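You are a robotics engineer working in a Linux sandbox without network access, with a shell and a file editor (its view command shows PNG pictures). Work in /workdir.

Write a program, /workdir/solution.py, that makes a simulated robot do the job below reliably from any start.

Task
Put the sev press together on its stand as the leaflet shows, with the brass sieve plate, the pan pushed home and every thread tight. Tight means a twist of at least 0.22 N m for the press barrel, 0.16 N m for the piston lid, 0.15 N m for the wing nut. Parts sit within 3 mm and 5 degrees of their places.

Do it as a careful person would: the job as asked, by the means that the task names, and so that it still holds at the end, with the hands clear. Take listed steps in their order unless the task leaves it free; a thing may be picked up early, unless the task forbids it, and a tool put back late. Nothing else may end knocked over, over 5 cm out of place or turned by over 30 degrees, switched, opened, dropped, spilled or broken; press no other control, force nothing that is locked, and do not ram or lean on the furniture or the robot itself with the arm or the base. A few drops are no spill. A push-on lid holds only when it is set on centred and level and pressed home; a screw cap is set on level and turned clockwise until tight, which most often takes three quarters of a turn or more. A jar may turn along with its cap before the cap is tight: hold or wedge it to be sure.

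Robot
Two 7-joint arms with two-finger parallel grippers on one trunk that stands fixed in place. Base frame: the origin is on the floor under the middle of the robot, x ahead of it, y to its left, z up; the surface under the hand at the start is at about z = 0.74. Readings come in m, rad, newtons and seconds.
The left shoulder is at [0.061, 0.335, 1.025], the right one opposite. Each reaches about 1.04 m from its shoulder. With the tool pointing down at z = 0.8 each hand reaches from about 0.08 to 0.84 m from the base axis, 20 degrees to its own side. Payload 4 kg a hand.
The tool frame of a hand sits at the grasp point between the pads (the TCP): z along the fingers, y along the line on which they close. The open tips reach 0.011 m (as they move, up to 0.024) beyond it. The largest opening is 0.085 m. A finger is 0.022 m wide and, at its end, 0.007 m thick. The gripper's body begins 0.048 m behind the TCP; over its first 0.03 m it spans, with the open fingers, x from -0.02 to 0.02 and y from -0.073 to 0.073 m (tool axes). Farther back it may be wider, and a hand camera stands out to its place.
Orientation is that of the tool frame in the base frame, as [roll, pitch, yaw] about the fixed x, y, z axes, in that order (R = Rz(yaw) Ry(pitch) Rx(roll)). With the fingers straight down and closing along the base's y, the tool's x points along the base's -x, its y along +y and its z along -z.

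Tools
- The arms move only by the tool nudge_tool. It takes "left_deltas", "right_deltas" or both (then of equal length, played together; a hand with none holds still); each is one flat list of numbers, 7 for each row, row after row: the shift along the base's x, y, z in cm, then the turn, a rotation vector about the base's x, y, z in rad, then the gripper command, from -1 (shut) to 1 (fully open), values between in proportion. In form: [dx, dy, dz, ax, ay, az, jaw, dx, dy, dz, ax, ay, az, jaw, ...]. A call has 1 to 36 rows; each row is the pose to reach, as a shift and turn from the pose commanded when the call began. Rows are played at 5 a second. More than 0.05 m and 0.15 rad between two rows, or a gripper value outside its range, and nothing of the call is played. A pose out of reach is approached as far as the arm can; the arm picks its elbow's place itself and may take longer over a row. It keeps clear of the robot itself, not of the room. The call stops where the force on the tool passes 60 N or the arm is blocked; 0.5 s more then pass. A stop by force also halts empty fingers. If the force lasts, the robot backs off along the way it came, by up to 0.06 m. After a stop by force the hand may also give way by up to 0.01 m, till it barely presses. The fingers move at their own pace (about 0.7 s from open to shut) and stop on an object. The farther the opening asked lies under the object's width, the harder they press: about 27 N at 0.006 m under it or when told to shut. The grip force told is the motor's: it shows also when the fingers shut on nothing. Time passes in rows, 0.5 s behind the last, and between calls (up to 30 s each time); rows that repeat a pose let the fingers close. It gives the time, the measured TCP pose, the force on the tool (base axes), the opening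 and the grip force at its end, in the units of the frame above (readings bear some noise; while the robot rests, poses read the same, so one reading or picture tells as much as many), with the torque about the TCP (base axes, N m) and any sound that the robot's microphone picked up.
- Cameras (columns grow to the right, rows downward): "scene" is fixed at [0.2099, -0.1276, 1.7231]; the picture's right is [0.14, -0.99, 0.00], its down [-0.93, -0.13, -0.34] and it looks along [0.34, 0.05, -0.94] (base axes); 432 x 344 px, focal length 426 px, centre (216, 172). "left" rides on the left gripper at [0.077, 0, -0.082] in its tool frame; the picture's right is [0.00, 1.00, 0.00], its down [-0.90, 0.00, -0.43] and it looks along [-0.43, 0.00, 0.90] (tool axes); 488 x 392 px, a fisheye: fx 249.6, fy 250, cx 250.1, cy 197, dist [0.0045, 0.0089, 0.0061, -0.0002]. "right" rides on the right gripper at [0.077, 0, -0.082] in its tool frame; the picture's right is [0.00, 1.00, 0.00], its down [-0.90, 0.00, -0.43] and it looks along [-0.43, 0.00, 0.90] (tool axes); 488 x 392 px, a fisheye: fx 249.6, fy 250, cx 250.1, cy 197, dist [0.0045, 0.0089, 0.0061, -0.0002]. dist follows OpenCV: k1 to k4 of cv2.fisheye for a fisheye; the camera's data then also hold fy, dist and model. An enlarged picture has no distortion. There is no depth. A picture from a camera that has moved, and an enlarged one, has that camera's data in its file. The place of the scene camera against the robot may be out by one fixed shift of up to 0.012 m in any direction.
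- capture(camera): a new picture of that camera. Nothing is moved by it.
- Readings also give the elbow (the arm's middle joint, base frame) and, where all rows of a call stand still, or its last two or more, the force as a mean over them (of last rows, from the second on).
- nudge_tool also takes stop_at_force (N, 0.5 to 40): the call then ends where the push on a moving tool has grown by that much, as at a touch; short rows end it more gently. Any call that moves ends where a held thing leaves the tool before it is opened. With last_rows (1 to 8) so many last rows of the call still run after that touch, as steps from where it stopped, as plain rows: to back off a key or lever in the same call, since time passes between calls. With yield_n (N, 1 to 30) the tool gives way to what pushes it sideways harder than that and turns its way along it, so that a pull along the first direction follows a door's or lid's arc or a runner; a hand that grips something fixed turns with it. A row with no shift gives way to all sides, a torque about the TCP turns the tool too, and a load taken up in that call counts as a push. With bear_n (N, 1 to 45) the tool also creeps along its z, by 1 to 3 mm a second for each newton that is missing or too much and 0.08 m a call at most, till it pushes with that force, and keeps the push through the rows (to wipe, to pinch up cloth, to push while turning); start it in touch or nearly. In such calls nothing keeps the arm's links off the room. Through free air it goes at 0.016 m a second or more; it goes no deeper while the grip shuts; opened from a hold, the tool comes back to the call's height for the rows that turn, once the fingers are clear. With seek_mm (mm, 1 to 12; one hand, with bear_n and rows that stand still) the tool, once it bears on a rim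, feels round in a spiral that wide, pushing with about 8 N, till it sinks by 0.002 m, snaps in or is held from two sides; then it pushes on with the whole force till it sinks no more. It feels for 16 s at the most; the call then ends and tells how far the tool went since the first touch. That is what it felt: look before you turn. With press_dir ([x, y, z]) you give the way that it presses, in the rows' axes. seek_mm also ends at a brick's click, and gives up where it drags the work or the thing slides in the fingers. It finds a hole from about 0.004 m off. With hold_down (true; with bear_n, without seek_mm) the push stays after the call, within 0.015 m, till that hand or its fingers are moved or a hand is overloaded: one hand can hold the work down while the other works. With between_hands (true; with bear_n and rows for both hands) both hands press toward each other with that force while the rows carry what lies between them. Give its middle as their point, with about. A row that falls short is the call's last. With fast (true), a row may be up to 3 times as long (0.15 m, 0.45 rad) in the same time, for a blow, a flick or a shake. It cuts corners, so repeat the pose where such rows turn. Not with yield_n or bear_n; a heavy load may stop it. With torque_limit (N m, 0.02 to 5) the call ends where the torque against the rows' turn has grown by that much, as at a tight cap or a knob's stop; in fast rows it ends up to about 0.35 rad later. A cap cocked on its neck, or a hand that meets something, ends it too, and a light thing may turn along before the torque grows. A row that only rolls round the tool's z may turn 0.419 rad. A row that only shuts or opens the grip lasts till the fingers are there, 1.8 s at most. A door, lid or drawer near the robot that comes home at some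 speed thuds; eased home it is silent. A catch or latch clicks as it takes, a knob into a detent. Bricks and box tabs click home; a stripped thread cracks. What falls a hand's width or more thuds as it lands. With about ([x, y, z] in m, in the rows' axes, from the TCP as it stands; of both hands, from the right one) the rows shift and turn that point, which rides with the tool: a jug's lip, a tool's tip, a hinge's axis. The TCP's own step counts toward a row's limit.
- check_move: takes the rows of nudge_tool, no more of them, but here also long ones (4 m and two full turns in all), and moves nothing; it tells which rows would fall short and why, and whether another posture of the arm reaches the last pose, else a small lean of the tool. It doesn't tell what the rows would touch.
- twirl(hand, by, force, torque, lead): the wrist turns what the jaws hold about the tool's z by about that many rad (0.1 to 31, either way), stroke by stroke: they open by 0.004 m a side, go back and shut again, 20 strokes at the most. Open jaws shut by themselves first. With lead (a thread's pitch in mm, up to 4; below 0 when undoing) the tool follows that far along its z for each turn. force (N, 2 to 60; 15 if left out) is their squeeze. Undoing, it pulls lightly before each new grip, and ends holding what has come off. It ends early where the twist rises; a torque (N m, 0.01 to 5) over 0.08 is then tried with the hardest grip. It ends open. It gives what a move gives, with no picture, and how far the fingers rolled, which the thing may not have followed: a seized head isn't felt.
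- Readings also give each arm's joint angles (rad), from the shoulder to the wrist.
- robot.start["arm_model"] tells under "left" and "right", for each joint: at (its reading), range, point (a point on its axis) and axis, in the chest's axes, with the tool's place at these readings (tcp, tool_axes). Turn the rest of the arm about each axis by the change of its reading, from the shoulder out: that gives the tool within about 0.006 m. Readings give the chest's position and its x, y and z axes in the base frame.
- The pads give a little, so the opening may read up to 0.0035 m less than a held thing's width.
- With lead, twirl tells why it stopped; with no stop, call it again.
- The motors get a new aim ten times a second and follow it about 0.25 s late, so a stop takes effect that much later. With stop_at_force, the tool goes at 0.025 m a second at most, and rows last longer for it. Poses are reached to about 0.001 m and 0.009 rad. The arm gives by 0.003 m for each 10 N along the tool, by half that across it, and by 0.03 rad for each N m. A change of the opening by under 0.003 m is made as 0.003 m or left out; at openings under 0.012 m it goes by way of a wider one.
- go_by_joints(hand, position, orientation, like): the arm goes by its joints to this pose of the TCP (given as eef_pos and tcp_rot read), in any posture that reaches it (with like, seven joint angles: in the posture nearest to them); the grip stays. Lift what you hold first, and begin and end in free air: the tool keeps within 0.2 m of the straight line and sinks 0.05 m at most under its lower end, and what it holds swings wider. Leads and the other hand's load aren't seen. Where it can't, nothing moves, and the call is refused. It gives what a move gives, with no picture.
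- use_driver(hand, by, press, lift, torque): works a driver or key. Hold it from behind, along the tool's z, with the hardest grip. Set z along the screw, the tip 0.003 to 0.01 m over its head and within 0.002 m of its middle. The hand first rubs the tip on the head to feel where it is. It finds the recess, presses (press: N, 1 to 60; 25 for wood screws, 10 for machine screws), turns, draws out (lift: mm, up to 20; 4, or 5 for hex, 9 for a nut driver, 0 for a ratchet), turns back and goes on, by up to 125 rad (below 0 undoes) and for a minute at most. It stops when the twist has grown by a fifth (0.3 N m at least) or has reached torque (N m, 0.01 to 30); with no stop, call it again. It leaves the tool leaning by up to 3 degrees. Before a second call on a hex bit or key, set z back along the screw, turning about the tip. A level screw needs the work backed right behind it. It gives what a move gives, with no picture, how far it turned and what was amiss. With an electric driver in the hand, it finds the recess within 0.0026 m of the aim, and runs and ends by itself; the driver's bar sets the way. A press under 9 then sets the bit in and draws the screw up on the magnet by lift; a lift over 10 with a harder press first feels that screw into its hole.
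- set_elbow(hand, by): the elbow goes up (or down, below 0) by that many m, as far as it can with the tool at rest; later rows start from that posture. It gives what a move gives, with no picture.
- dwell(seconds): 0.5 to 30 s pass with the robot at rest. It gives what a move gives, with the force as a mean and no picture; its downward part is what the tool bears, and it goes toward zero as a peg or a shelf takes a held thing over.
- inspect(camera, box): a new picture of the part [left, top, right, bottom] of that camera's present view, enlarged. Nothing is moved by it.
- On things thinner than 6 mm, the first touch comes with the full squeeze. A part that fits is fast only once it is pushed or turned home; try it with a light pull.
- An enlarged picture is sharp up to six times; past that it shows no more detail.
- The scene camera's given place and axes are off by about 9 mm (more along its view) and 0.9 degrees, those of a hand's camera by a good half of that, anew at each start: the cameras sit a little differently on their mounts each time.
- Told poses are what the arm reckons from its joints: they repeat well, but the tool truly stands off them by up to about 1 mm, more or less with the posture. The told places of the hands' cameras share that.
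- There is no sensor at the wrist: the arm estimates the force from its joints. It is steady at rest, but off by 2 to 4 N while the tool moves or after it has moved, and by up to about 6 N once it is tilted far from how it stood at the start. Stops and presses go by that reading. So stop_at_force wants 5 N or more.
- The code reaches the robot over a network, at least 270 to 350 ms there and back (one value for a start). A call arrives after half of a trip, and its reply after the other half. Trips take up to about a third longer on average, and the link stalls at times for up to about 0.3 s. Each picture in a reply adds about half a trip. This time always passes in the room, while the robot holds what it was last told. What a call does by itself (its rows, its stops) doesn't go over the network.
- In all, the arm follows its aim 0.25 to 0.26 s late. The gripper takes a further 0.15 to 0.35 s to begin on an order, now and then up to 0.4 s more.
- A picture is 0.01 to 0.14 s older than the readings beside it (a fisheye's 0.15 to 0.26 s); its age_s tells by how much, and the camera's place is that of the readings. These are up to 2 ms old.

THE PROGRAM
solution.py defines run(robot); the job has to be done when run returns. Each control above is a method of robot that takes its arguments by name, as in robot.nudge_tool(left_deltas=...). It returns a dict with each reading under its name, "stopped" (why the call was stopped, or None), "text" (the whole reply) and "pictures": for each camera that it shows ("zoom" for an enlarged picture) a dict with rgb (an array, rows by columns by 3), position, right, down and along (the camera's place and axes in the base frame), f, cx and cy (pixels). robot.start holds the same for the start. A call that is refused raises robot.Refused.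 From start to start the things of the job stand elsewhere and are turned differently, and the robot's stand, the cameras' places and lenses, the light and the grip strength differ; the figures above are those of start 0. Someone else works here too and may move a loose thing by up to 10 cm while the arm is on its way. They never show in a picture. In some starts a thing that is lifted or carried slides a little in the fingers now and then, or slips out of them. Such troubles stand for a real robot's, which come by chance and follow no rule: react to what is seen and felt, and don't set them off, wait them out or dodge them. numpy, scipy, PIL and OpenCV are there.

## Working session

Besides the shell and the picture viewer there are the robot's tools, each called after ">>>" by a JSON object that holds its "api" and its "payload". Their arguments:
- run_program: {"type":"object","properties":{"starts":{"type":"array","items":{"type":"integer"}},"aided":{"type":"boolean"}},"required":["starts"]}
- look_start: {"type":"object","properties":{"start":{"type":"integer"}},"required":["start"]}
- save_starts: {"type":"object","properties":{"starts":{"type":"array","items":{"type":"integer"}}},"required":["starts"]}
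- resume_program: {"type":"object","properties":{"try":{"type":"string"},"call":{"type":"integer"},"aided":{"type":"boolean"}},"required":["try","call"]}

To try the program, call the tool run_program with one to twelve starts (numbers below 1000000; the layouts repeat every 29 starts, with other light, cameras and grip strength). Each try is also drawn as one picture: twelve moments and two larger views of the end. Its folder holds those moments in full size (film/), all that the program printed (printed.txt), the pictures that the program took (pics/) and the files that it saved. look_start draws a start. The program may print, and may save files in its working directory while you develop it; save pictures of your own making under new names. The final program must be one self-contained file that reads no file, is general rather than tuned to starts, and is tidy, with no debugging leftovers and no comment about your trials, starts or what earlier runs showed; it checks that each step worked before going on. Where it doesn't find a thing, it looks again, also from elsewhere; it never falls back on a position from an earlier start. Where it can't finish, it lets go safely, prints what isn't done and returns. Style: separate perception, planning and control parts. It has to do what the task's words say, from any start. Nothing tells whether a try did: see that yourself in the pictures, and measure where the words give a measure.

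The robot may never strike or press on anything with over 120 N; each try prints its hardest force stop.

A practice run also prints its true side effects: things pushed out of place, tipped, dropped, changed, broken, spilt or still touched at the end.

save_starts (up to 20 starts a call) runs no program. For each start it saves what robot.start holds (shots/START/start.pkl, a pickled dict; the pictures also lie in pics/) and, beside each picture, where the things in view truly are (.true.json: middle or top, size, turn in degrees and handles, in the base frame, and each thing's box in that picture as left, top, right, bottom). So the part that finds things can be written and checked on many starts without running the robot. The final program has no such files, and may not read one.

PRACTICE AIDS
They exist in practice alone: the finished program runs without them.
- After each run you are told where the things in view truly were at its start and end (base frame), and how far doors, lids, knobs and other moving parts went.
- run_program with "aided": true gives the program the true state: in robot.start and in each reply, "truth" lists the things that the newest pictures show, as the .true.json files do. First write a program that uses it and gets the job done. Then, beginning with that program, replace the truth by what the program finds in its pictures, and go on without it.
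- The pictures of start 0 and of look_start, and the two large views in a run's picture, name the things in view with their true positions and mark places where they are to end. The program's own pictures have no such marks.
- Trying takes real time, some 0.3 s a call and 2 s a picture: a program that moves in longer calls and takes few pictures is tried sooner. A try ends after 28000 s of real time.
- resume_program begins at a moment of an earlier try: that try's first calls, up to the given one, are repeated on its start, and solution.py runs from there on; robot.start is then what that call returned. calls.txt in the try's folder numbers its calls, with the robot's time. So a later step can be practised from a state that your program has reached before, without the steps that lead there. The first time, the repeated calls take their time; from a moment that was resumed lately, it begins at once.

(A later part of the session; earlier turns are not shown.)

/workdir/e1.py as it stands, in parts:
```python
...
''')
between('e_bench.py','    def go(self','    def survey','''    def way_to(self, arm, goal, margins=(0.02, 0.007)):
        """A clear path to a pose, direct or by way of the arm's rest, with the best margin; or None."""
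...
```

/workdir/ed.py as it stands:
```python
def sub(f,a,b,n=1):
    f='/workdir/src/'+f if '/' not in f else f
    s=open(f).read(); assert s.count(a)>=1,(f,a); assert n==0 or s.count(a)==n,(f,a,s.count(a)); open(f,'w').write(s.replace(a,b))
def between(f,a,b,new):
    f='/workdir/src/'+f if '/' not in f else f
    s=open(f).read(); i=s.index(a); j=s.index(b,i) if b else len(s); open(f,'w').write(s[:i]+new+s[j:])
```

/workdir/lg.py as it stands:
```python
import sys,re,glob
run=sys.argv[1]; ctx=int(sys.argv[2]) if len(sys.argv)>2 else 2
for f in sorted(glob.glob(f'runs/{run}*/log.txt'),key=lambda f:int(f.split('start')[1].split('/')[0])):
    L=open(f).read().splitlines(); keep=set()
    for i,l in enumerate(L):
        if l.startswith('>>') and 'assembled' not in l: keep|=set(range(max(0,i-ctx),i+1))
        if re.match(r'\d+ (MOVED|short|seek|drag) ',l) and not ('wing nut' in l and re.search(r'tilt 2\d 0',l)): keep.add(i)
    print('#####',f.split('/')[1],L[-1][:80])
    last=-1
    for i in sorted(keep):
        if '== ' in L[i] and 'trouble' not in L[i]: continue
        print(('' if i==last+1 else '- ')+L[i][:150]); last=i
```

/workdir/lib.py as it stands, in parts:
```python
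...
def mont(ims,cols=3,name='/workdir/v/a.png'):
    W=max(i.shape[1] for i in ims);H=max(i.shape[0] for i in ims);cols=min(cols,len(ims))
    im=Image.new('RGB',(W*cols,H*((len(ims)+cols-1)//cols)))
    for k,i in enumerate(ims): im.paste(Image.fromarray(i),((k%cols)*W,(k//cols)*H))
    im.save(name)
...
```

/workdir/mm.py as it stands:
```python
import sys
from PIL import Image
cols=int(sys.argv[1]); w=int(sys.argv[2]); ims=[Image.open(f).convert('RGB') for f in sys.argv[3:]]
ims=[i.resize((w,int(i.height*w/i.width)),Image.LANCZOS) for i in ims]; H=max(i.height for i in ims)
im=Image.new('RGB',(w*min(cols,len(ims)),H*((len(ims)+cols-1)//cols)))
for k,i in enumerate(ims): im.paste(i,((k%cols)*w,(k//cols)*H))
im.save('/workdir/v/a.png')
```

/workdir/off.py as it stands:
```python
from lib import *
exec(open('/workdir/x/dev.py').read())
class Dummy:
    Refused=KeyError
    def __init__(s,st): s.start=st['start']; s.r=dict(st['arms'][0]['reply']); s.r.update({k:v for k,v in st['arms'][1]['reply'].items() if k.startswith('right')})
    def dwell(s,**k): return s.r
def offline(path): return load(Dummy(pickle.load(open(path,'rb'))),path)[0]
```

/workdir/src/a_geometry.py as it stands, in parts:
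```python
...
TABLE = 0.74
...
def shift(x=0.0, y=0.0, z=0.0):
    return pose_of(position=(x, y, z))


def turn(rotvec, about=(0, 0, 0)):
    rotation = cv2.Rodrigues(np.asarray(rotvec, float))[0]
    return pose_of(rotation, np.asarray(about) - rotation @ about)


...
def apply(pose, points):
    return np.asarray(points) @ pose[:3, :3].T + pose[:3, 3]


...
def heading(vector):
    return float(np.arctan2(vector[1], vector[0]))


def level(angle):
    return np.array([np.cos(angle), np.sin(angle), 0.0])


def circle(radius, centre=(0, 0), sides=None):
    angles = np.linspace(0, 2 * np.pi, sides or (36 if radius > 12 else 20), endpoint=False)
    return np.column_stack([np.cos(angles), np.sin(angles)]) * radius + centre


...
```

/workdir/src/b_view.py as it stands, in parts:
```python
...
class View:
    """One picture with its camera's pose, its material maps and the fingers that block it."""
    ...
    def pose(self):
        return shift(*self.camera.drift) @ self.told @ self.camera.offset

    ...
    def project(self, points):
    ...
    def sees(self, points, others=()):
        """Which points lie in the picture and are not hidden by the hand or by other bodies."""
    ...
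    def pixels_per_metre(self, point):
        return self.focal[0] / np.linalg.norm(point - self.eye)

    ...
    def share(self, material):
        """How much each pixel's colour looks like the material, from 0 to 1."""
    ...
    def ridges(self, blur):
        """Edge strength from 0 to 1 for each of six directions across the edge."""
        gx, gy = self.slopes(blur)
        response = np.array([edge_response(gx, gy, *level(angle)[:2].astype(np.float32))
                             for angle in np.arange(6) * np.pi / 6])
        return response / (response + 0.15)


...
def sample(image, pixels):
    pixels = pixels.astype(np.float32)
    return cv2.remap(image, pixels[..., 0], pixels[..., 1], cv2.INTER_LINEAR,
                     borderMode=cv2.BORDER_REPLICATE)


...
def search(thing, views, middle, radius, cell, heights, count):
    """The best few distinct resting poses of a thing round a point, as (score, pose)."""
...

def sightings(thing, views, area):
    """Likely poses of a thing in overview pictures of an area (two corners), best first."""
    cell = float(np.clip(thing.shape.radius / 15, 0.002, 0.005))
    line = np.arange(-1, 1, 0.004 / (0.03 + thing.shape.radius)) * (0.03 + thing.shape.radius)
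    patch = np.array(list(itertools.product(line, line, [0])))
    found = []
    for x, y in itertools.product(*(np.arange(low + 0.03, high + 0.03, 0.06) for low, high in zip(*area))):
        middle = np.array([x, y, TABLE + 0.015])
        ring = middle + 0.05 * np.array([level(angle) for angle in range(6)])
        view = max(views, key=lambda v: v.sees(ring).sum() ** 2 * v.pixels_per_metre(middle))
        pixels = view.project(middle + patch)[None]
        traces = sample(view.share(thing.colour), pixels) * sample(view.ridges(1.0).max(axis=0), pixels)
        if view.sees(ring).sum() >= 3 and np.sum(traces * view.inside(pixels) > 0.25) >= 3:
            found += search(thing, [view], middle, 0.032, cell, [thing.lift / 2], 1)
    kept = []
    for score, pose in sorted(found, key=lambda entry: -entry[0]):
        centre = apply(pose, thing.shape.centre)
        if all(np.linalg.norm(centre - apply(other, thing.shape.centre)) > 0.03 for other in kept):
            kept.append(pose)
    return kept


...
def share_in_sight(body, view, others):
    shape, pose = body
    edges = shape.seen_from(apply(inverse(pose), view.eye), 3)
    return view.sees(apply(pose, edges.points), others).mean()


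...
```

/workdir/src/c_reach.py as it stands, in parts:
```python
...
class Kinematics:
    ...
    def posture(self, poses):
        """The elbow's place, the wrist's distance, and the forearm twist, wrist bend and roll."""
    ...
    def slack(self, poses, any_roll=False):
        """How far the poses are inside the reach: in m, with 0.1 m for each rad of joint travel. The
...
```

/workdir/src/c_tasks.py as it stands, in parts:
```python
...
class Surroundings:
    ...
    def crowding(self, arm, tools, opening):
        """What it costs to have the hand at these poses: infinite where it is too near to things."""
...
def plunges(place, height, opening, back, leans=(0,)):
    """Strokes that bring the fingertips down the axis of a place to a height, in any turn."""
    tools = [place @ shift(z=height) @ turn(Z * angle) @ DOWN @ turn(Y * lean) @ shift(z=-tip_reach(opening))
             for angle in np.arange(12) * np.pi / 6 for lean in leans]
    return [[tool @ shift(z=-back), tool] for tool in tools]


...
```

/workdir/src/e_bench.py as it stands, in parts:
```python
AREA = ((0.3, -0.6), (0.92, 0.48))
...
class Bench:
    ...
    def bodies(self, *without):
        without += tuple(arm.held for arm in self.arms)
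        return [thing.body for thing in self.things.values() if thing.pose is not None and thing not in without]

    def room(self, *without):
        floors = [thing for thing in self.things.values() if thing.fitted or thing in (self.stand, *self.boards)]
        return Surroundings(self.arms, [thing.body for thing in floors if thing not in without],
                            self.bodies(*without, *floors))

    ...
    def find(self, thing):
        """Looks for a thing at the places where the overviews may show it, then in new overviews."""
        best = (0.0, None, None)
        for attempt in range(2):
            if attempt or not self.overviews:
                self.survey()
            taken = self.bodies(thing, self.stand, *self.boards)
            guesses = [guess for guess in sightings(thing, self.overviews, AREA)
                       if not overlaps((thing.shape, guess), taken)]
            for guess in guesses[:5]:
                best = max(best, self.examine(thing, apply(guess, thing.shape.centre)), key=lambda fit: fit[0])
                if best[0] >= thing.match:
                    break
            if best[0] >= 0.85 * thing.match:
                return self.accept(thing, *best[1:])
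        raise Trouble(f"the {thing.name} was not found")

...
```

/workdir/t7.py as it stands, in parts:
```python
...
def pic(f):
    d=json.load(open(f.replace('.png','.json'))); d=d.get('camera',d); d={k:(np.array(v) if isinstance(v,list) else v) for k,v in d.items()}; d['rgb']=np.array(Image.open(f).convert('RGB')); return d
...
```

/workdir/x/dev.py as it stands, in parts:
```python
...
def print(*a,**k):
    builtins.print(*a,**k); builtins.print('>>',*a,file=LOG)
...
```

```bash
cd /workdir && python lg.py 042_start10 4 | cut -c1-190 | head -60; python lg.py 042_start9 3 | cut -c1-170 | head -40; python lg.py 042_start11 5 | cut -c1-170 | head -70
```

```text
##### 042_start10 247 == end cpu 121 rss 333 clock 614.9
- 64 MOVED press stand [98. -1.  0.] yaw 89.00 88.00 tilt 0 0
- 114 hover pan 1.54 at[695 173 771] tilt0 yaw179 err[ 0 -1  0] T0,-91 d[0.2 0.7 0.3] 0.1deg
116 grip 3.9mm 3.4mm [ 1.5 -0.9  1.2]
122 in hand pan 1.16 at[ 659 -115  827] tilt17 yaw-3 err[ 1 -1 -9] T5,88 d[-3.5  1.5  1.7] 2.6deg
122 base stand 81.6mm 0.82 at[ 591 -115  777] tilt0 yaw-0 err[-98   0   0] T0,88 d[0.  0.2 0. ] 0.1deg
>> Trouble: the stand is not where it was.
- 129 MOVED catch pan [ 0. -1. -6.] yaw 58.00 58.00 tilt 2 0
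134 examine pan 0.45 at[403  -3 759] tilt0 yaw-32 err[ 0 -1 -2] T0,58 d[ 2.9 -3.3 -1.6] 1.3deg
134 plan pan 0 right c0.5 lean 0>0 w3 o25
142 hover pan 0.96 at[404  -2 761] tilt0 yaw-32 err[1 0 0] T0,58 d[ 0.8  1.  -0.2] 0.2deg
144 grip 3.9mm 3.4mm [-0.2  0.1  0.9]
>> Trouble: the right arm was stopped: stopped in row 1 (right hand): the force on the tool changed by as much as was asked; the commanded pose now li
147 == trouble cpu 92 rss 328 clock 377.2
>> Trouble while letting go: the right arm was stopped: stopped in row 14 (right hand): the held thing left the tool; the commanded pose is now the me
151 examine pan 0.13 at[ 677 -116  774] tilt0 yaw81 err[ 265 -113   13] T0,58 d[ 6.8  0.3 13.3] 81.6deg
>> Looking for the pan.
167 examine pan 0.46 at[411  -4 761] tilt0 yaw-31 err[-1 -1  0] T0,58
167 plan pan 0 right c0.5 lean 0>0 w3 o25
174 hover pan 0.98 at[412  -3 761] tilt0 yaw-32 err[0 0 0] T0,58 d[ 0.7  1.7 -0.1] 0.3deg
176 grip 3.9mm 3.4mm [-0.3  1.2  0.3]
>> Trouble: the right arm was stopped: stopped in row 1 (right hand): the force on the tool changed by as much as was asked; the commanded pose now li
- 190 examine pan 0.44 at[400   0 759] tilt0 yaw-31 err[ 0  0 -2] T0,59 d[ 0.1 -0.  -1.9] 0.5deg
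190 plan pan 0 right c0.5 lean 0>0 w3 o25
196 hover pan 0.97 at[400   0 761] tilt0 yaw-31 err[0 0 0] T0,59 d[ 0.1 -0.3 -0.1] 0.2deg
198 grip 3.9mm 3.4mm [-0.2 -0.6  2. ]
>> Trouble: the right arm was stopped: stopped in row 1 (right hand): the force on the tool changed by as much as was asked; the commanded pose now li
- 212 examine pan 0.44 at[400   0 759] tilt0 yaw-31 err[ 0  0 -2] T0,59 d[ 0.5 -0.2 -2.2] 0.6deg
212 plan pan 0 right c0.5 lean 0>0 w3 o25
218 hover pan 0.95 at[400   0 761] tilt0 yaw-31 err[0 0 0] T0,59 d[-0.2 -0.  -0.1] 0.2deg
220 grip 3.9mm 3.4mm [ 0.1 -0.4  3.1]
>> Trouble: the right arm was stopped: stopped in row 1 (right hand): the force on the tool changed by as much as was asked; the commanded pose now li
- 235 examine pan 0.45 at[400   0 759] tilt0 yaw-31 err[ 0  0 -2] T0,59 d[ 0.4  0.1 -2. ] 0.5deg
235 plan pan 0 right c0.5 lean 0>0 w3 o25
241 hover pan 0.96 at[400   0 761] tilt0 yaw-31 err[0 0 0] T0,59 d[-0.3 -0.4 -0.1] 0.1deg
243 grip 3.9mm 3.4mm [-0.6 -1.6  3.2]
>> Trouble: the right arm was stopped: stopped in row 10 (right hand): the held thing left the tool; the commanded pose is now the measured one.
245 == trouble cpu 121 rss 333 clock 609.3
>> Not done: pan, cup, sieve plate, barrel, lid, crank, wing nut.
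##### 042_start9 597 == end cpu 206 rss 353 clock 1805.9
- 96 MOVED press stand [-31.  -2.   0.] yaw -84.00 -84.00 tilt 0 0
96 drag [-36.   0.   0.] [-31.5  -1.9   0.5] [8.6 0.1 1.5]
- 138 MOVED catch pan [13.  1.  0.] yaw -85.00 -84.00 tilt 0 0
- 185 MOVED brass sieve plate [ -2.  -1. -19.] yaw -103.00 -100.00 tilt 0 0
- 205 MOVED piston lid [-16.  20.   0.] yaw 50.00 129.00 tilt 90 90
- 206 MOVED piston lid [-6.  7.  0.] yaw 129.00 129.00 tilt 90 90
- 248 misfit barrel [-0.4  0.5 -0.2] 81.3mm
- 250 examine lid 0.16 at[ 749 -375  779] tilt133 yaw46 err[  2 -15   0] T90,129 d[-19.9  11.4   0.2] 91.8deg
>> Looking for the lid.
- 559 examine wing nut 0.60 at[ 679 -105  943] tilt0 yaw7 err[ 0  0 -1] T0,8 d[-0.1  0.4 -0.3] 0.4deg
559 misfit wing nut [ 0.   0.1 -0. ] 0.12
565 examine pan 0.40 at[ 669 -104  769] tilt0 yaw-174 err[-1  0  0] T0,-84 d[-3.8 -3.8 -5.8] 179.0deg
>> Trouble: no hand can get there.
565 == trouble cpu 182 rss 342 clock 1706.4
570 examine pan 0.47 at[ 669 -104  769] tilt0 yaw-174 err[-1  0  0] T0,-84 d[-0.1  0.   0.1] 0.1deg
>> Trouble: no hand can get there.
570 == trouble cpu 186 rss 342 clock 1723.2
575 examine pan 0.43 at[ 674 -104  769] tilt0 yaw6 err[4 0 0] T0,-84 d[ 4.9  0.2 -0.9] 179.7deg
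>> Trouble: no hand can get there.
575 == trouble cpu 191 rss 353 clock 1737.7
581 examine pan 0.52 at[ 673 -104  769] tilt0 yaw5 err[3 0 0] T0,-84 d[-1.4 -0.1  0. ] 0.1deg
>> Trouble: no hand can get there.
581 == trouble cpu 196 rss 353 clock 1756.3
588 examine pan 0.44 at[ 673 -103  769] tilt0 yaw6 err[3 1 0] T0,-84 d[-0.2  0.3 -0. ] 0.5deg
>> Trouble: no hand can get there.
588 == trouble cpu 201 rss 353 clock 1775.6
594 examine pan 0.46 at[ 669 -104  769] tilt0 yaw-174 err[-1  0  0] T0,-84 d[-3.2 -0.4  0.7] 179.7deg
>> Trouble: no hand can get there.
594 == trouble cpu 206 rss 353 clock 1793.2
>> Not done: pan.
##### 042_start11 686 == end cpu 258 rss 354 clock 2111.4
- 98 MOVED press stand [-35.  -7.   0.] yaw -78.00 -77.00 tilt 0 0
98 drag [-42. -13.   0.] [-35.1  -7.3  -0.4] [ 9.4  3.6 -1.9]
- 139 MOVED catch pan [9. 2. 0.] yaw -77.00 -77.00 tilt 0 0
- 186 MOVED brass sieve plate [  1.   0. -19.] yaw -103.00 -102.00 tilt 1 0
- 206 MOVED piston lid [-20.   5. -11.] yaw -75.00 176.00 tilt 89 115
- 323 twirl 4.19 False the grip shut on nothing 3
324 twirl 1.75 False it turns too hard, or the strokes slip, at about 0.40 N m 3
325 twirl 4.24 False it turns too hard, or the strokes slip, at about 0.39 N m 4
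326 twirl 4.19 False it turns too hard, or the strokes slip, at about 0.41 N m 4
327 twirl 6.28 False 3
>> Trouble: the lid does not get tight.
- 426 plan wing nut 0 right c0.5 lean 15>15 w36 o58
431 MOVED wing nut [15. 50.  0.] yaw 30.00 32.00 tilt 0 0
432 MOVED wing nut [ 5. 17.  0.] yaw 32.00 31.00 tilt 0 0
434 hover wing nut 0.0mm at[447   4 750] tilt0 yaw29 err[-20 -67   0] T0,31 d[0. 0. 0.] 0.0deg
436 examine wing nut 33.4mm at[460  13 747] tilt120 yaw87 err[ -7 -58  -3] T0,31 d[12.4  8.8 -3.6] 133.0deg
>> Looking for the wing nut.
451 examine wing nut 0.10 at[706   8 769] tilt120 yaw102 err[239 -63  19] T0,31
454 examine wing nut 60.2mm at[ 701 -132  770] tilt0 yaw74 err[ 234 -203   20] T0,31
467 examine wing nut 78.7mm at[691  11 756] tilt180 yaw98 err[224 -60   6] T0,31
470 examine wing nut 0.09 at[698 -62 745] tilt120 yaw-129 err[ 231 -133   -5] T0,31
>> Trouble: the wing nut was not found.
470 == trouble cpu 183 rss 346 clock 1534.6
475 examine stand 0.48 at[621 -18 776] tilt0 yaw-168 err[ 1 -1 -1] T0,-77 d[ 0.2  0.1 -0.6] 0.4deg
480 lean 0.24 0.50
>> Looking for the wing nut.
492 examine wing nut 85.9mm at[711 -10 772] tilt120 yaw95 err[244 -81  22] T0,31
494 examine wing nut 0.09 at[647 -79 778] tilt90 yaw169 err[ 180 -150   28] T0,31
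507 examine wing nut 68.9mm at[704  -9 771] tilt0 yaw95 err[237 -80  21] T0,31
510 examine wing nut 0.09 at[641 -87 755] tilt120 yaw-8 err[ 174 -158    5] T0,31
512 examine wing nut 85.5mm at[697 -60 760] tilt120 yaw-89 err[ 230 -131   10] T0,31
>> Trouble: the wing nut was not found.
512 == trouble cpu 200 rss 346 clock 1650.3
519 examine stand 0.57 at[621 -18 776] tilt0 yaw-167 err[ 1 -1 -1] T0,-77 d[ 0.   0.1 -1.1] 0.2deg
525 lean 0.21 0.50
>> Looking for the wing nut.
537 examine wing nut 0.10 at[706   9 771] tilt120 yaw102 err[239 -62  21] T0,31
540 examine wing nut 88.4mm at[698 -61 763] tilt120 yaw-89 err[ 231 -132   13] T0,31
552 examine wing nut 30.0mm at[ 715 -189  762] tilt120 yaw-90 err[ 248 -260   12] T0,31
554 examine wing nut 69.1mm at[705  10 777] tilt0 yaw65 err[238 -61  27] T0,31
556 examine wing nut 68.5mm at[ 683 -117  766] tilt180 yaw162 err[ 216 -188   16] T0,31
>> Trouble: the wing nut was not found.
556 == trouble cpu 215 rss 350 clock 1773.8
564 examine stand 0.57 at[621 -18 776] tilt0 yaw-167 err[ 1 -1 -1] T0,-77 d[ 0.  -0.2 -0.9] 0.1deg
569 lean 0.21 0.50
>> Looking for the wing nut.
- 586 examine wing nut 0.11 at[690 -65 744] tilt90 yaw169 err[ 223 -136   -6] T0,31
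588 examine wing nut 88.3mm at[642 -90 760] tilt120 yaw-9 err[ 175 -161   10] T0,31
600 examine wing nut 30.0mm at[ 717 -185  765] tilt0 yaw90 err[ 250 -256   15] T0,31
602 examine wing nut 69.8mm at[704  11 775] tilt0 yaw64 err[237 -60  25] T0,31
604 examine wing nut 68.5mm at[ 679 -117  769] tilt180 yaw161 err[ 212 -188   19] T0,31
>> Trouble: the wing nut was not found.
604 == trouble cpu 236 rss 354 clock 1903.6
611 examine stand 0.57 at[621 -18 776] tilt0 yaw-167 err[ 1 -1 -1] T0,-77 d[-0.   0.3 -1.1] 0.1deg
617 lean 0.21 0.50
>> Looking for the wing nut.
- 661 in hand wing nut 0.93 at[648 -11 959] tilt1 yaw124 err[ 0 -1 -1] T0,-56 d[-0.6 -0.4 -1.1] 0.6deg
661 base lid 0.0mm 0.11 at[648 -11 903] tilt0 yaw-12 err[ 1 -1 -1] T0,78 d[-0.1 -0.8  0. ] 0.0deg
663 descend -0.8mm [ 1.   1.6 -0.3] stopped in row 18 (right hand): the force on the tool changed by as much as was asked; the
- 669 examine wing nut 0.44 at[647 -10 949] tilt0 yaw123 err[ 0  0 -1] T0,-56 d[-0.6  0.   1.1] 0.8deg
>> Trouble: no hand can get there.
669 == trouble cpu 256 rss 354 clock 2069.0
674 examine stand 0.48 at[621 -18 776] tilt0 yaw-168 err[ 1 -1 -1] T0,-77 d[ 0.1 -0.2 -0.7] 0.3deg
680 lean 0.22 1.00
684 examine wing nut 0.42 at[647 -11 949] tilt0 yaw123 err[ 0 -1 -1] T0,-56 d[ 0.1 -0.4  0.1] 0.2deg
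>> Trouble: no hand can get there.
684 == trouble cpu 258 rss 354 clock 2104.4
>> Not done: wing nut.
```

```bash
cd /workdir && sed -n '/^31[0-9] /,/^36[0-9] /p' runs/042_start11/log.txt | cut -c1-170 | head -40; grep -h "twirl" runs/042_start{2,4,6,7,9,12}/log.txt | cut -d' ' -f2- | cut -c1-90 | sed 's/twirl [0-9.m]* /twirl /' | sort | uniq -c | sort -rn | head -20; cat > t12.py <<'E'
import sys; sys.argv=['x']
from off import *
job=offline('runs/042_start11/669.pkl'); nut=job.things['wing nut']
upright = shift(*job.things["lid"].pose[:2, 3], nut.pose[2, 3]) @ turn(Z * heading(nut.pose[:, 0]))
for arm in job.arms:
  for s in plunges(upright, 0.005, .0152, 0.025)[::6]:
    s=np.array(s); print(arm.side,s[:,:3,3].round(3).tolist(),arm.kinematics.slack(s),[np.round(x,3) for x in arm.kinematics.posture(s)[1:]],job.room().crowding(arm,s,.05),arm.kinematics.upper+arm.kinematics.fore)
print(job.robot.start['arm_model']['left']['range'] if hasattr(job,'robot') else job.arms[0].robot.start['arm_model']['left']['range'])
E
python t12.py
```

```text
310 descend 0.8mm [ 1.4  1.2 -2.1] stopped in row 28 (left hand): the force on the tool changed by as much as was asked; the 
312 == lid on cpu 142 rss 330 clock 919.7
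316 examine lid 0.46 at[647 -12 911] tilt0 yaw75 err[0 0 1] T0,80 d[ 0.3 -0.3  0. ] 0.1deg
321 twirl 6.28 False 4
322 twirl 6.28 False 4
323 twirl 4.19 False the grip shut on nothing 3
324 twirl 1.75 False it turns too hard, or the strokes slip, at about 0.40 N m 3
325 twirl 4.24 False it turns too hard, or the strokes slip, at about 0.39 N m 4
326 twirl 4.19 False it turns too hard, or the strokes slip, at about 0.41 N m 4
327 twirl 6.28 False 3
>> Trouble: the lid does not get tight.
328 == trouble cpu 143 rss 330 clock 1178.1
334 examine stand 0.58 at[621 -18 776] tilt0 yaw-167 err[ 1 -1 -1] T0,-77 d[ 0.1 -0.5 -1.1] 0.4deg
338 examine lid 0.39 at[647 -10 903] tilt0 yaw-87 err[ 0  0 -1] T0,75 d[-0.6  1.8 -0.6] 0.2deg
342 twirl 17.0mm True the twist at the wrist rose to the torque asked for 2
347 examine lid 0.39 at[647 -10 903] tilt0 yaw-101 err[ 0  0 -1] T0,78 d[ 0.2  2.7 -0.7] 0.6deg
347 misfit lid [-2.6 -0.  -0.7] 0.58
347 == lid cpu 145 rss 330 clock 1228.3
352 examine crank 0.48 at[ 582 -260  769] tilt0 yaw99 err[ 0 -1  0] T0,99 d[-0.4  0.   1.2] 0.3deg
359 square at[647 -10 864] tilt0 yaw-12
359 plan crank 1 right c0.5 lean 0>0 w17 o39
362 neighbour wing nut 0.67
     22 twirl False 4
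     13 twirl False 3
     10 twirl True the twist at the wrist rose to the torque asked for 2
      1 twirl True the twist at the wrist rose to the torque asked for 5
      1 twirl True the twist at the wrist rose to the torque asked for 3
      1 twirl False the grip shut on nothing 3
left [[0.647, -0.01, 0.993], [0.647, -0.01, 0.968]] [-0.0091 -0.    ] [array([0.733, 0.724]), array([0., 0.]), array([1.877, 1.727]), array([0.47, 0.47])] 7.395570986446986e-32 0.7352417963646893
left [[0.647, -0.01, 0.993], [0.647, -0.01, 0.968]] [-0.0091 -0.    ] [array([0.733, 0.724]), array([0., 0.]), array([1.877, 1.727]), array([-2.672, -2.672])] 7.395570986446986e-32 0.7352417963646893
right [[0.647, -0.01, 0.993], [0.647, -0.01, 0.968]] [-0.0002  0.009 ] [array([0.724, 0.715]), array([0., 0.]), array([1.766, 1.661]), array([1.493, 1.493])] 7.395570986446986e-32 0.7352185487452726
right [[0.647, -0.01, 0.993], [0.647, -0.01, 0.968]] [-0.0002  0.009 ] [array([0.724, 0.715]), array([0., 0.]), array([1.766, 1.661]), array([-1.648, -1.648])] 7.395570986446986e-32 0.7352185487452726
[[-3.05433, 3.05433], [-2.19911, 2.19911], [-3.05433, 3.05433], [0.03491, 2.53073], [-3.05433, 3.05433], [-2.04204, 2.04204], [-3.05433, 3.05433]]
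```

```bash
cd /workdir && for s in 2 4 6 7 12; do python lg.py 042_start$s 2 | cut -c1-150 | grep -v "MOVED catch pan \[[ -9.]*\]\|MOVED brass sieve plate .*-19" | head -32; done; sed -n 1,110p src/b_view.py
```

```text
##### 042_start2 770 == end cpu 253 rss 353 clock 2217.2
- 106 MOVED press stand [-14.   1.   0.] yaw -112.00 -112.00 tilt 0 0
106 drag [-20.   0.   0.] [-13.9   1.4   0.7] [10.6 -0.8  0.4]
- 121 hover pan 1.10 at[786 332 771] tilt0 yaw117 err[0 0 0] T0,-153 d[-0.   0.1 -0.4] 0.1deg
123 grip 4.0mm 3.4mm [-1.2 -0.5  2.6]
>> Trouble: the left arm was stopped: stopped in row 1 (left hand): the held thing left the tool; the commanded pose is now the measured one.
- 207 MOVED brass sieve plate [  0.   0. -20.] yaw -99.00 -103.00 tilt 0 0
- 307 hover lid 1.30 at[449   0 769] tilt90 yaw-120 err[0 0 0] T90,60 d[ 0.4  0.1 -0.3] 0.1deg
309 grip 58.0mm 59.4mm [ 2.3 -0.4  3.8]
>> Trouble: the right arm was stopped: stopped in row 6 (right hand): the held thing left the tool; the commanded pose is now the measured one.
- 376 hover lid 1.20 at[450  79 779] tilt0 yaw-121 err[ 0  0 -1] T0,-71 d[ 0.  -0.4 -0.3] 0.0deg
378 grip 58.8mm 59.4mm [ 0.5 -1.5  1.6]
>> Trouble: the left arm was stopped: stopped in row 5 (left hand): the held thing left the tool; the commanded pose is now the measured one.
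- 385 examine stand 0.56 at[627  50 776] tilt0 yaw158 err[-1  0 -1] T0,-112 d[-0.3 -0.4 -0.7] 0.1deg
387 examine lid 88.3mm at[454  66 771] tilt115 yaw-155 err[48 85 12] T115,-1 d[  4.1 -12.5 -14.1] 115.6deg
>> Looking for the lid.
- 492 plan crank
497 examine crank 0.47 at[ 613 -138  757] tilt91 yaw154 err[-1 -1 -1] T90,154 d[ 0.1 -0.3 -0.7] 0.3deg
>> Putting the crank aside.
- 511 MOVED crank [ 3.  2. -8.] yaw -146.00 -147.00 tilt 90 90
- 584 seek 1.2mm .335, 0.105]
##### 042_start4 592 == end cpu 201 rss 354 clock 1734.0
- 377 plan wing nut
381 examine wing nut 0.52 at[ 587 -310  748] tilt90 yaw133 err[1 0 1] T90,133 d[ 0.2 -0.1  0.3] 0.2deg
>> Putting the wing nut aside.
- 393 set down [-0.2 -0.1 -0.3]
399 examine wing nut 0.36 at[398  -2 747] tilt88 yaw-139 err[0 1 0] T90,-139 d[-1.3 -1.7 -0.1] 17.6deg
>> Looking for the wing nut.
##### 042_start6 612 == end cpu 215 rss 358 clock 1784.2
- 184 MOVED brass sieve plate [ -2.   0. -18.] yaw -106.00 -105.00 tilt 0 0
- 330 plan wing nut
335 examine wing nut 0.60 at[ 499 -259  750] tilt84 yaw163 err[0 1 1] T84,162 d[0.2 0.2 1.6] 3.7deg
>> Putting the wing nut aside.
- 396 floor [0.5 0.3 1.4]
397 grip 35.6mm 35.4mm [ 2.1 -2.  -0.7]
>> Trouble: the left arm was stopped: stopped in row 18 (left hand): the held thing left the tool; the commanded pose is now the measured one.
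- 421 plan wing nut
425 examine wing nut 0.48 at[ 379 -394  747] tilt92 yaw-73 err[0 0 0] T90,106 d[ 0.3 -0.2 -0.8] 2.3deg
>> Putting the wing nut aside.
- 492 seek -1.5mm 92]
##### 042_start7 715 == end cpu 230 rss 349 clock 2144.7
- 91 MOVED press stand [-38. -14.   0.] yaw -14.00 -15.00 tilt 0 0
91 drag [-42. -13.   0.] [-38.  -13.6   1.1] [ 8.5 -0.1  0.7]
- 102 plan pan
107 examine barrel 0.44 at[ 662 -209  774] tilt90 yaw31 err[ 0  0 -1] T90,-149 d[ 0.1  0.4 -2.1] 0.1deg
>> Putting the barrel aside.
- 115 MOVED piston lid [ -2. -22.   0.] yaw -7.00 -93.00 tilt 90 90
- 116 MOVED piston lid [  0. -14.   0.] yaw -93.00 -93.00 tilt 90 90
- 216 MOVED brass sieve plate [  0.   0. -21.] yaw -102.00 -105.00 tilt 0 0
- 243 MOVED press barrel [ -1.   1. -17.] yaw 95.00 94.00 tilt 0 0
- 286 examine lid 0.19 at[ 744 -350  786] tilt90 yaw94 err[ 2 12  7] T90,-93 d[  0.1 -23.4   4.3] 6.7deg
>> Looking for the lid.
- 327 MOVED piston lid [-9.  5.  0.] yaw -30.00 -30.00 tilt 90 90
- 428 hover crank 1.16 at[401   0 759] tilt0 yaw-150 err[0 1 0] T0,-150 d[ 0.5  0.3 -0.2] 0.0deg
430 grip 19.9mm 19.6mm [-1.  -2.3  5.6]
>> Trouble: the right arm was stopped: stopped in row 11 (right hand): the held thing left the tool; the commanded pose is now the measured one.
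##### 042_start12 540 == end cpu 167 rss 344 clock 1573.8
- 191 MOVED piston lid [ -6. -27.   0.] yaw 170.00 -103.00 tilt 90 90
- 192 MOVED piston lid [-2. -8.  0.] yaw -103.00 -103.00 tilt 90 90
- 265 examine lid 0.15 at[ 665 -242  775] tilt90 yaw-168 err[ 8 29 -4] T90,-103 d[-1.  -5.6 -4.7] 64.7deg
>> Looking for the lid.
# ======================================================================================
# Perception
# ======================================================================================

LOOSE = (0.01, 0.01, 0.01, 0.3, 0.3, 0.3)
FLAT = (0.01, 0.01, 0.01, 0.003, 0.003, 0.2)
RESTING = (0.01, 0.01, 0.001, 0.01, 0.01, 0.2)
STILL = (0.001, 0.001, 0.0003, 0.003, 0.003, 0.01)


class Camera:
    """What has been learnt about one camera: its offset on its mount, how its told place differs
    from what the tool's readings give, and its colour cast."""

    def __init__(self):
        self.offset = np.eye(4)
        self.drift = np.zeros(3)
        self.count = 0
        self.gains = np.ones(3, np.float32)

    def compare(self, picture, tool):
        self.count += 1
        self.drift += (apply(tool, MOUNT[:3, 3]) - picture["position"] - self.drift) / self.count

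    def balance(self, rgb):
        """Takes the pale table top, which fills most of the picture, as grey."""
        pixels = cv2.blur(rgb, (5, 5))[::3, ::3].reshape(-1, 3).astype(np.float32) + 1
        pixels = pixels[pixels.min(axis=1) > np.percentile(pixels.min(axis=1), 60)]
        tint = np.median(pixels / pixels.mean(axis=1, keepdims=True), axis=0)
        self.gains = (1 / tint).astype(np.float32)


def ramp(values, low, high):
    return np.clip((values - low) / (high - low), 0, 1)


class View:
    """One picture with its camera's pose, its material maps and the fingers that block it."""

    def __init__(self, picture, camera, opening=None):
        axes = np.column_stack([picture[name] for name in ("right", "down", "along")])
        self.told = pose_of(Rotation.from_matrix(axes).as_matrix(), picture["position"])
        self.camera = camera
        self.blockers = [] if opening is None else [(finger_shape(opening), self.tool)]
        self.focal = np.array([picture["f"], picture.get("fy", picture["f"])])
        self.middle = np.array([picture["cx"], picture["cy"]]) - 0.5
        self.lens = picture["dist"] if picture.get("model") == "fisheye" else None
        self.raw = picture["rgb"]
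        self.size = np.array(self.raw.shape[1::-1])

    @property
    def rgb(self):
        return self.raw.astype(np.float32) / 255 * self.camera.gains

    @property
    def pose(self):
        return shift(*self.camera.drift) @ self.told @ self.camera.offset

    @property
    def tool(self):
        """The tool's pose when the picture was taken; it is steadier than the readings."""
        return shift(*self.camera.drift) @ self.told @ inverse(MOUNT)

    @property
    def eye(self):
        return self.pose[:3, 3]

    def project(self, points):
        local = apply(inverse(self.pose), points)
        if self.lens is None:
            return local[..., :2] / np.maximum(local[..., 2:], 1e-3) * self.focal + self.middle
        spread = np.linalg.norm(local[..., :2], axis=-1, keepdims=True)
        angle = np.arctan2(spread, local[..., 2:])
        bent = angle * (1 + sum(k * angle ** (2 * n + 2) for n, k in enumerate(self.lens)))
        return unit(local[..., :2]) * bent * self.focal + self.middle

    def inside(self, pixels, margin=3):
        within = np.all((pixels >= margin) & (pixels <= self.size - 1 - margin), axis=-1)
        if self.lens is not None:
            within &= np.linalg.norm(pixels - self.size / 2, axis=-1) < 0.54 * self.size[0]
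        return within

    def sees(self, points, others=()):
        """Which points lie in the picture and are not hidden by the hand or by other bodies."""
        visible = self.inside(self.project(points))
        for shape, pose in self.blockers + list(others):
            back = inverse(pose)
            eye = apply(back, self.eye)
            rays = apply(back, points[visible]) - eye
            depth = np.linalg.norm(rays, axis=1)
            visible[visible] = shape.entry(eye, rays / depth[:, None]) > depth - 1.5 * MM
        return visible

    def pixels_per_metre(self, point):
        return self.focal[0] / np.linalg.norm(point - self.eye)

    def share(self, material):
        """How much each pixel's colour looks like the material, from 0 to 1."""
        red, green, blue = cv2.split(cv2.GaussianBlur(self.rgb, (0, 0), 0.8) + 0.02)
        yellow = (green - blue) / (green + blue)
        warm = (red - green) / (red + green)
        if material == BRASS:
            matt = ramp(yellow, 0.26, 0.38) * ramp(warm, 0.42, 0.34)
            shine = ramp(yellow, 0.05, 0.10) * ramp(warm, 0.055, 0.03) * ramp(green, 0.7, 0.85)
            return np.maximum(matt, shine) * ramp(warm, -0.08, -0.04)
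        if material == GREEN:
            return ramp(-warm, 0.06, 0.13) * ramp(yellow, -0.03, 0.02)
        if material == RED:
            return ramp(warm - yellow, 0.06, 0.13) * ramp(warm, 0.1, 0.16)
```

```bash
cd /workdir && grep -n "^23[0-9] \|^24[0-9] " runs/042_start7/log.txt | cut -c1-150; sed -n 436,450p runs/042_start11/calls.txt; ls runs/042_start11/pics | grep -v json | awk -F_ '$1>=436 && $1<=450' | tr '\n' ' '; cat runs/042_start11/pics/$(ls runs/042_start11/pics | grep json | sed -n 5p) | head -c 600; grep -n "def load_pic\|def pic" *.py | head
```

```text
69:234 hover barrel 0.96 at[349   3 765] tilt90 yaw120 err[0 0 0] T90,120 d[-0.4  0.4 -0. ] 0.2deg
70:236 grip 49.7mm 50.0mm [-2.8  0.1  0.2]
71:241 in hand barrel 1.04 at[ 397 -323  802] tilt1 yaw150 err[-1 -1  0] T0,95 d[-0.9 -1.6  0.4] 0.4deg
72:242 set down [-1.4 -1.  16.1] stopped in row 9 (left hand): the force on the tool changed by as much as was asked; the c
73:243 MOVED press barrel [ -1.   1. -17.] yaw 95.00 94.00 tilt 0 0
436 1437.4 s inspect
437 1443.6 s nudge_tool
438 1447.8 s nudge_tool
439 1449.9 s set_elbow
440 1451.8 s nudge_tool
441 1452.1 s capture
442 1455.5 s nudge_tool
443 1455.8 s capture
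444 1459.9 s nudge_tool
445 1463.7 s nudge_tool
446 1465.9 s set_elbow
447 1466.2 s capture
448 1469.0 s nudge_tool
449 1469.3 s capture
450 1475.9 s nudge_tool
436_zoom.png 441_zoom.png 449_zoom.png {"position": [0.5302, 0.0969, 1.1201], "right": [1.0, -0.0026, 0.0034], "down": [-0.0038, -0.904, 0.4276], "along": [0.002, -0.4276, -0.904], "f": 249.6, "cx": 250.1, "cy": 197.0, "fy": 250.0, "dist": [0.0045, 0.0089, 0.0061, -0.0002], "model": "fisheye", "age_s": 0.218}solution.py:1646:    def picture(self, point=None, radius=0.0):
solution.py:1887:    def pick(self, thing, move):
t7.py:4:def pic(f):
```

```bash
cd /workdir && cat t7.py | head -12; ls runs/042_start11/pics | grep -v json | awk -F_ '$1>=436 && $1<=660' | tr '\n' ' '; python mm.py 2 700 runs/042_start11/pics/441_zoom.png runs/042_start11/pics/449_zoom.png
```

```text
from off import *
import json
R='/workdir/runs/028_start0'
def pic(f):
    d=json.load(open(f.replace('.png','.json'))); d=d.get('camera',d); d={k:(np.array(v) if isinstance(v,list) else v) for k,v in d.items()}; d['rgb']=np.array(Image.open(f).convert('RGB')); return d
if __name__=='__main__':
    job=offline(R+'/333.pkl'); lid=job.things['lid']
    top=apply(lid.pose,0.063*Z)
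    for f in sorted(glob.glob(R+'/pics/*_zoom.png')):
        p=pic(f); d=np.linalg.norm(p['position']-top)
        if abs(d-.16)<.01 and p['f']>900: print(f[-12:],round(d,3),p['f'],p['position'])
    print(open(f.replace('.png','.json')).read())
436_zoom.png 441_zoom.png 449_zoom.png 451_zoom.png 453_zoom.png 455_zoom.png 459_right.png 461_zoom.png 472_zoom.png 477_zoom.png 479_zoom.png 485_right.png 487_zoom.png 489_zoom.png 494_right.png 497_right.png 501_left.png 503_left.png 505_zoom.png 508_zoom.png 512_left.png 514_left.png 517_right.png 519_right.png 521_zoom.png 525_zoom.png 528_zoom.png 530_zoom.png 532_zoom.png 535_zoom.png 538_right.png 540_right.png 543_left.png 545_left.png 547_zoom.png 549_zoom.png 552_left.png 554_left.png 559_right.png 561_right.png 563_zoom.png 566_zoom.png 568_zoom.png 571_zoom.png 575_zoom.png 578_zoom.png 581_zoom.png 584_right.png 586_right.png 590_left.png 592_left.png 594_zoom.png 597_zoom.png 599_right.png 601_right.png 604_left.png 606_left.png 609_zoom.png 611_zoom.png 613_zoom.png 616_zoom.png 622_zoom.png 624_zoom.png 627_zoom.png 630_right.png 632_right.png 635_left.png 637_left.png 640_zoom.png 642_zoom.png 644_zoom.png 646_zoom.png 648_right.png 650_right.png 653_left.png 655_left.png 659_zoom.png 
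```

View /workdir/v/a.png

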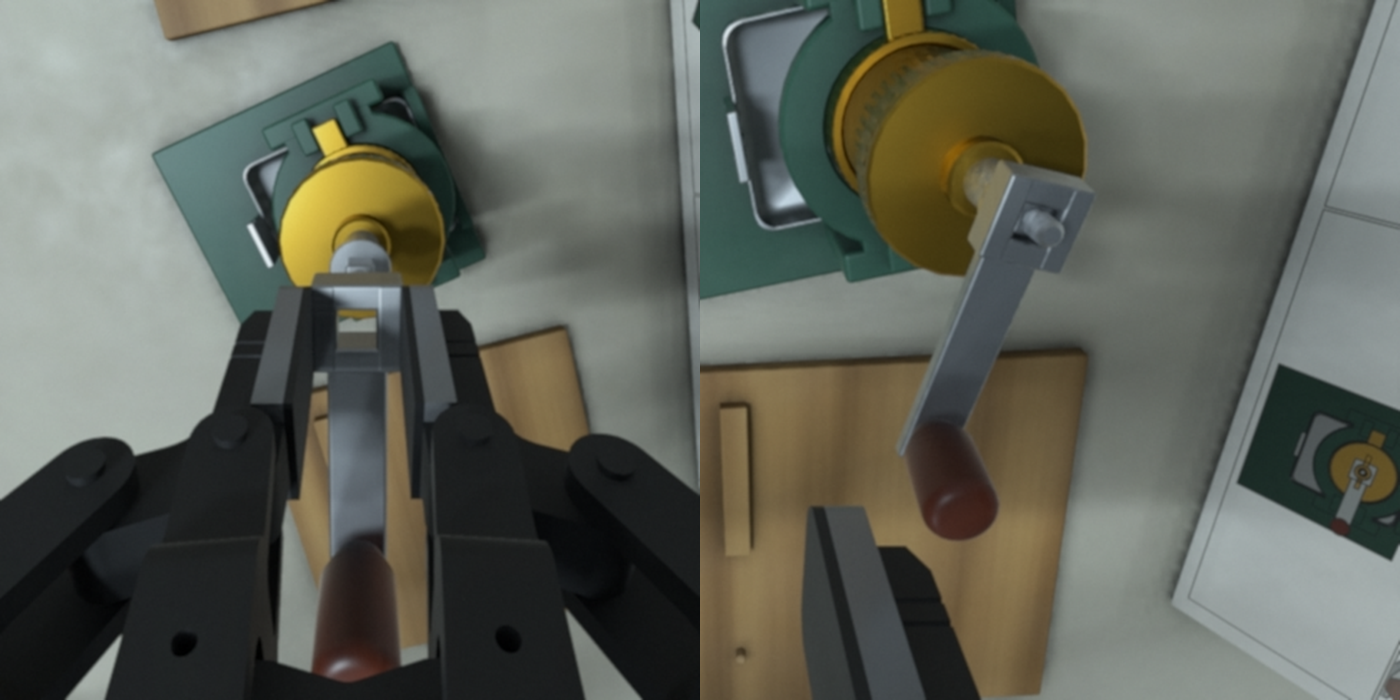

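```bash
cd /workdir && cat > t13.py <<'E'
import sys; sys.argv=['x']
from t7 import *
R='runs/042_start11/'
job=offline(R+'470.pkl'); nut=job.things['wing nut']
views=[View(pic(R+f'pics/{n}.png'),job.arms['right' in n].camera,0.058 if 'right' in n else .085) for n in ('494_right','497_right','501_left','503_left')]
true=np.array([.467,.071,.75]); ims=[]
for v in views:
    im=cv2.resize(v.raw,None,fx=1.5,fy=1.5); u=v.project(true)*1.5; cv2.circle(im,(int(u[0]),int(u[1])),30,(255,0,0),1); ims.append(im); print(v.sees(true[None]),v.pixels_per_metre(true))
mont(ims,2)
for g in sightings(nut,views,AREA)[:12]: print(apply(g,nut.shape.centre))
E
python t13.py
```

```text
[ True] 392.57904225428433
[ True] 605.0906887836883
[ True] 525.1337790826053
[ True] 656.9445095828186
[0.658  0.012  0.7604]
[ 0.668  -0.032   0.7604]
[ 0.718  -0.002   0.7604]
[ 0.702  -0.122   0.7604]
```

View /workdir/v/a.png

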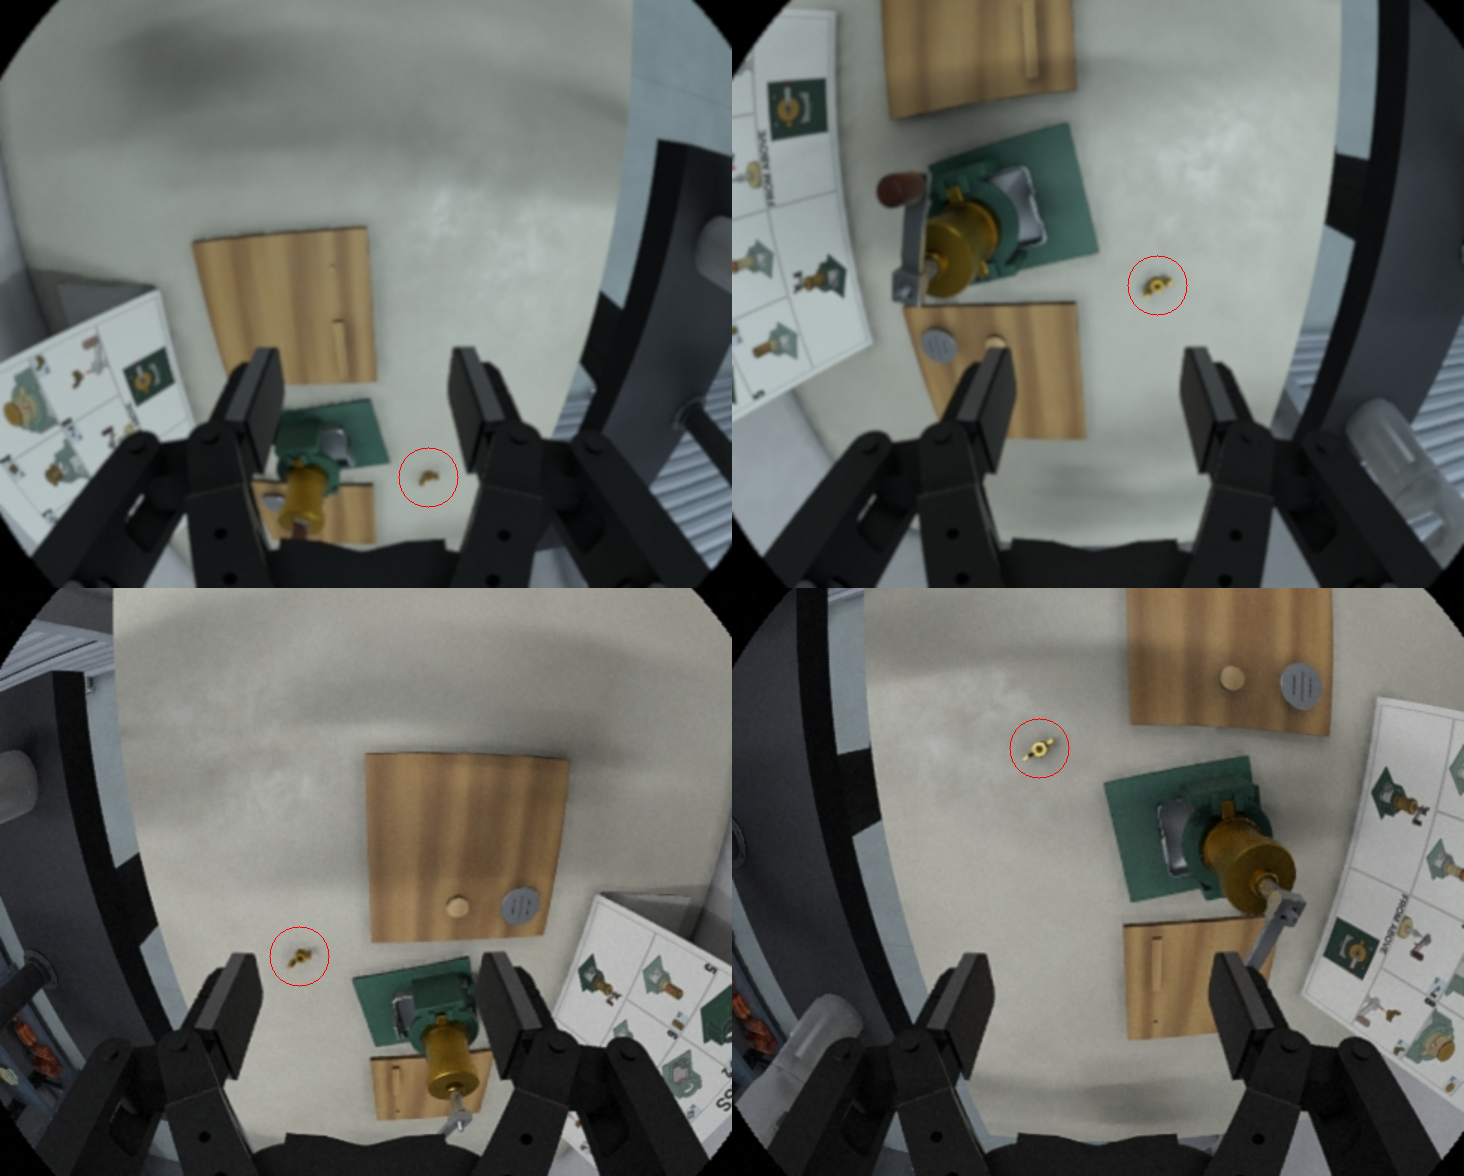

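```bash
cd /workdir && cat t3.py; cat > e3.py <<'E'
from ed import *
between('b_view.py','def sightings','    kept = []','''def sightings(thing, views, area, others=()):
    """Likely poses of a thing in overview pictures of an area (two corners), best first. Each
    square of the area is searched in the two views that show it best, past the other bodies."""
    cell = float(np.clip(thing.shape.radius / 15, 0.002, 0.005))
    line = np.arange(-1, 1, 0.004 / (0.03 + thing.shape.radius)) * (0.03 + thing.shape.radius)
    patch = np.array(list(itertools.product(line, line, [0])))
    found = []
    for x, y in itertools.product(*(np.arange(low + 0.03, high + 0.03, 0.06) for low, high in zip(*area))):
        middle = np.array([x, y, TABLE + 0.015])
        ring = middle + 0.05 * np.array([level(angle) for angle in range(6)])
        ranked = sorted(views, key=lambda view: -view.sees(ring).sum() ** 2 * view.pixels_per_metre(middle))
        for view in ranked[:2 if thing.lift else 1]:
            pixels = view.project(middle + patch)[None]
            traces = sample(view.share(thing.colour), pixels) * sample(view.ridges(1.0).max(axis=0), pixels)
            if view.sees(ring).sum() >= 3 and view.sees(middle + patch[traces[0] > 0.25], others).sum() >= 3:
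                found += [(score, pose) for score, pose in search(thing, [view], middle, 0.032, cell, [thing.lift / 2], 1)
                          if share_in_sight((thing.shape, pose), view, others) > 0.5]
''')
sub('e_bench.py','sightings(thing, self.overviews, AREA)\n                       if not','sightings(thing, self.overviews, AREA, self.bodies(thing, *self.boards))\n                       if not')
E
python e3.py; sed -i 's/sightings(nut,views,AREA)/sightings(nut,views,AREA,job.bodies(nut,*job.boards))/' t13.py; time python t13.py
```

```text
from lib import *
things=press_things()
for s in map(int,sys.argv[1:]) if sys.argv[1:] else STARTS:
    d,cams,sp=calibrated(s); sv=[mk(e,cams) for e in d['views'] if e['tag']=='survey']; line=f'{s}:'; t0=time.time(); res={}
    for th in things[3:]:
        tr=d['truth'].get(NAMES[th.name])
        if th.name=='leaflet':
            a,p=find_leaflet(th.shape,sv); line+=f" leaflet a{a:.2f} {((p[:2,3]+[.0965,0]-tr['centre'][:2])*1e3).round(0) if tr else p[:2,3].round(3)} {time.time()-t0:.0f}s;"; res[th.name]=p; continue
        vs=[mk(x,cams) for x in d['views'] if x['tag']==NAMES[th.name]]
        a,p=recognise(th,vs,np.array(tr['centre'])+np.random.RandomState(s).randn(3)*.004); res[th.name]=p
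        line+=f" {th.name.split()[0]} a{a:.2f} e{np.linalg.norm(apply(p,th.shape.centre)-tr['centre'])*1e3:.1f} t{np.degrees(np.arccos(p[2,2]))-tr['tilt']:.0f}"
        if th.name=='barrel': line+=f' k{knurl_balance(p,vs):.1f}'
        line+=';'
    print(line,f'{time.time()-t0:.0f}s',flush=True); pickle.dump(res,open(f'data/found{s}.pkl','wb'))
import resource; print('rss',resource.getrusage(0).ru_maxrss/1e3)
[ True] 392.57904225428433
[ True] 605.0906887836883
[ True] 525.1337790826053
[ True] 656.9445095828186
[0.474  0.062  0.7604]
real	0m3.071s
user	0m3.258s
sys	0m0.084s
```

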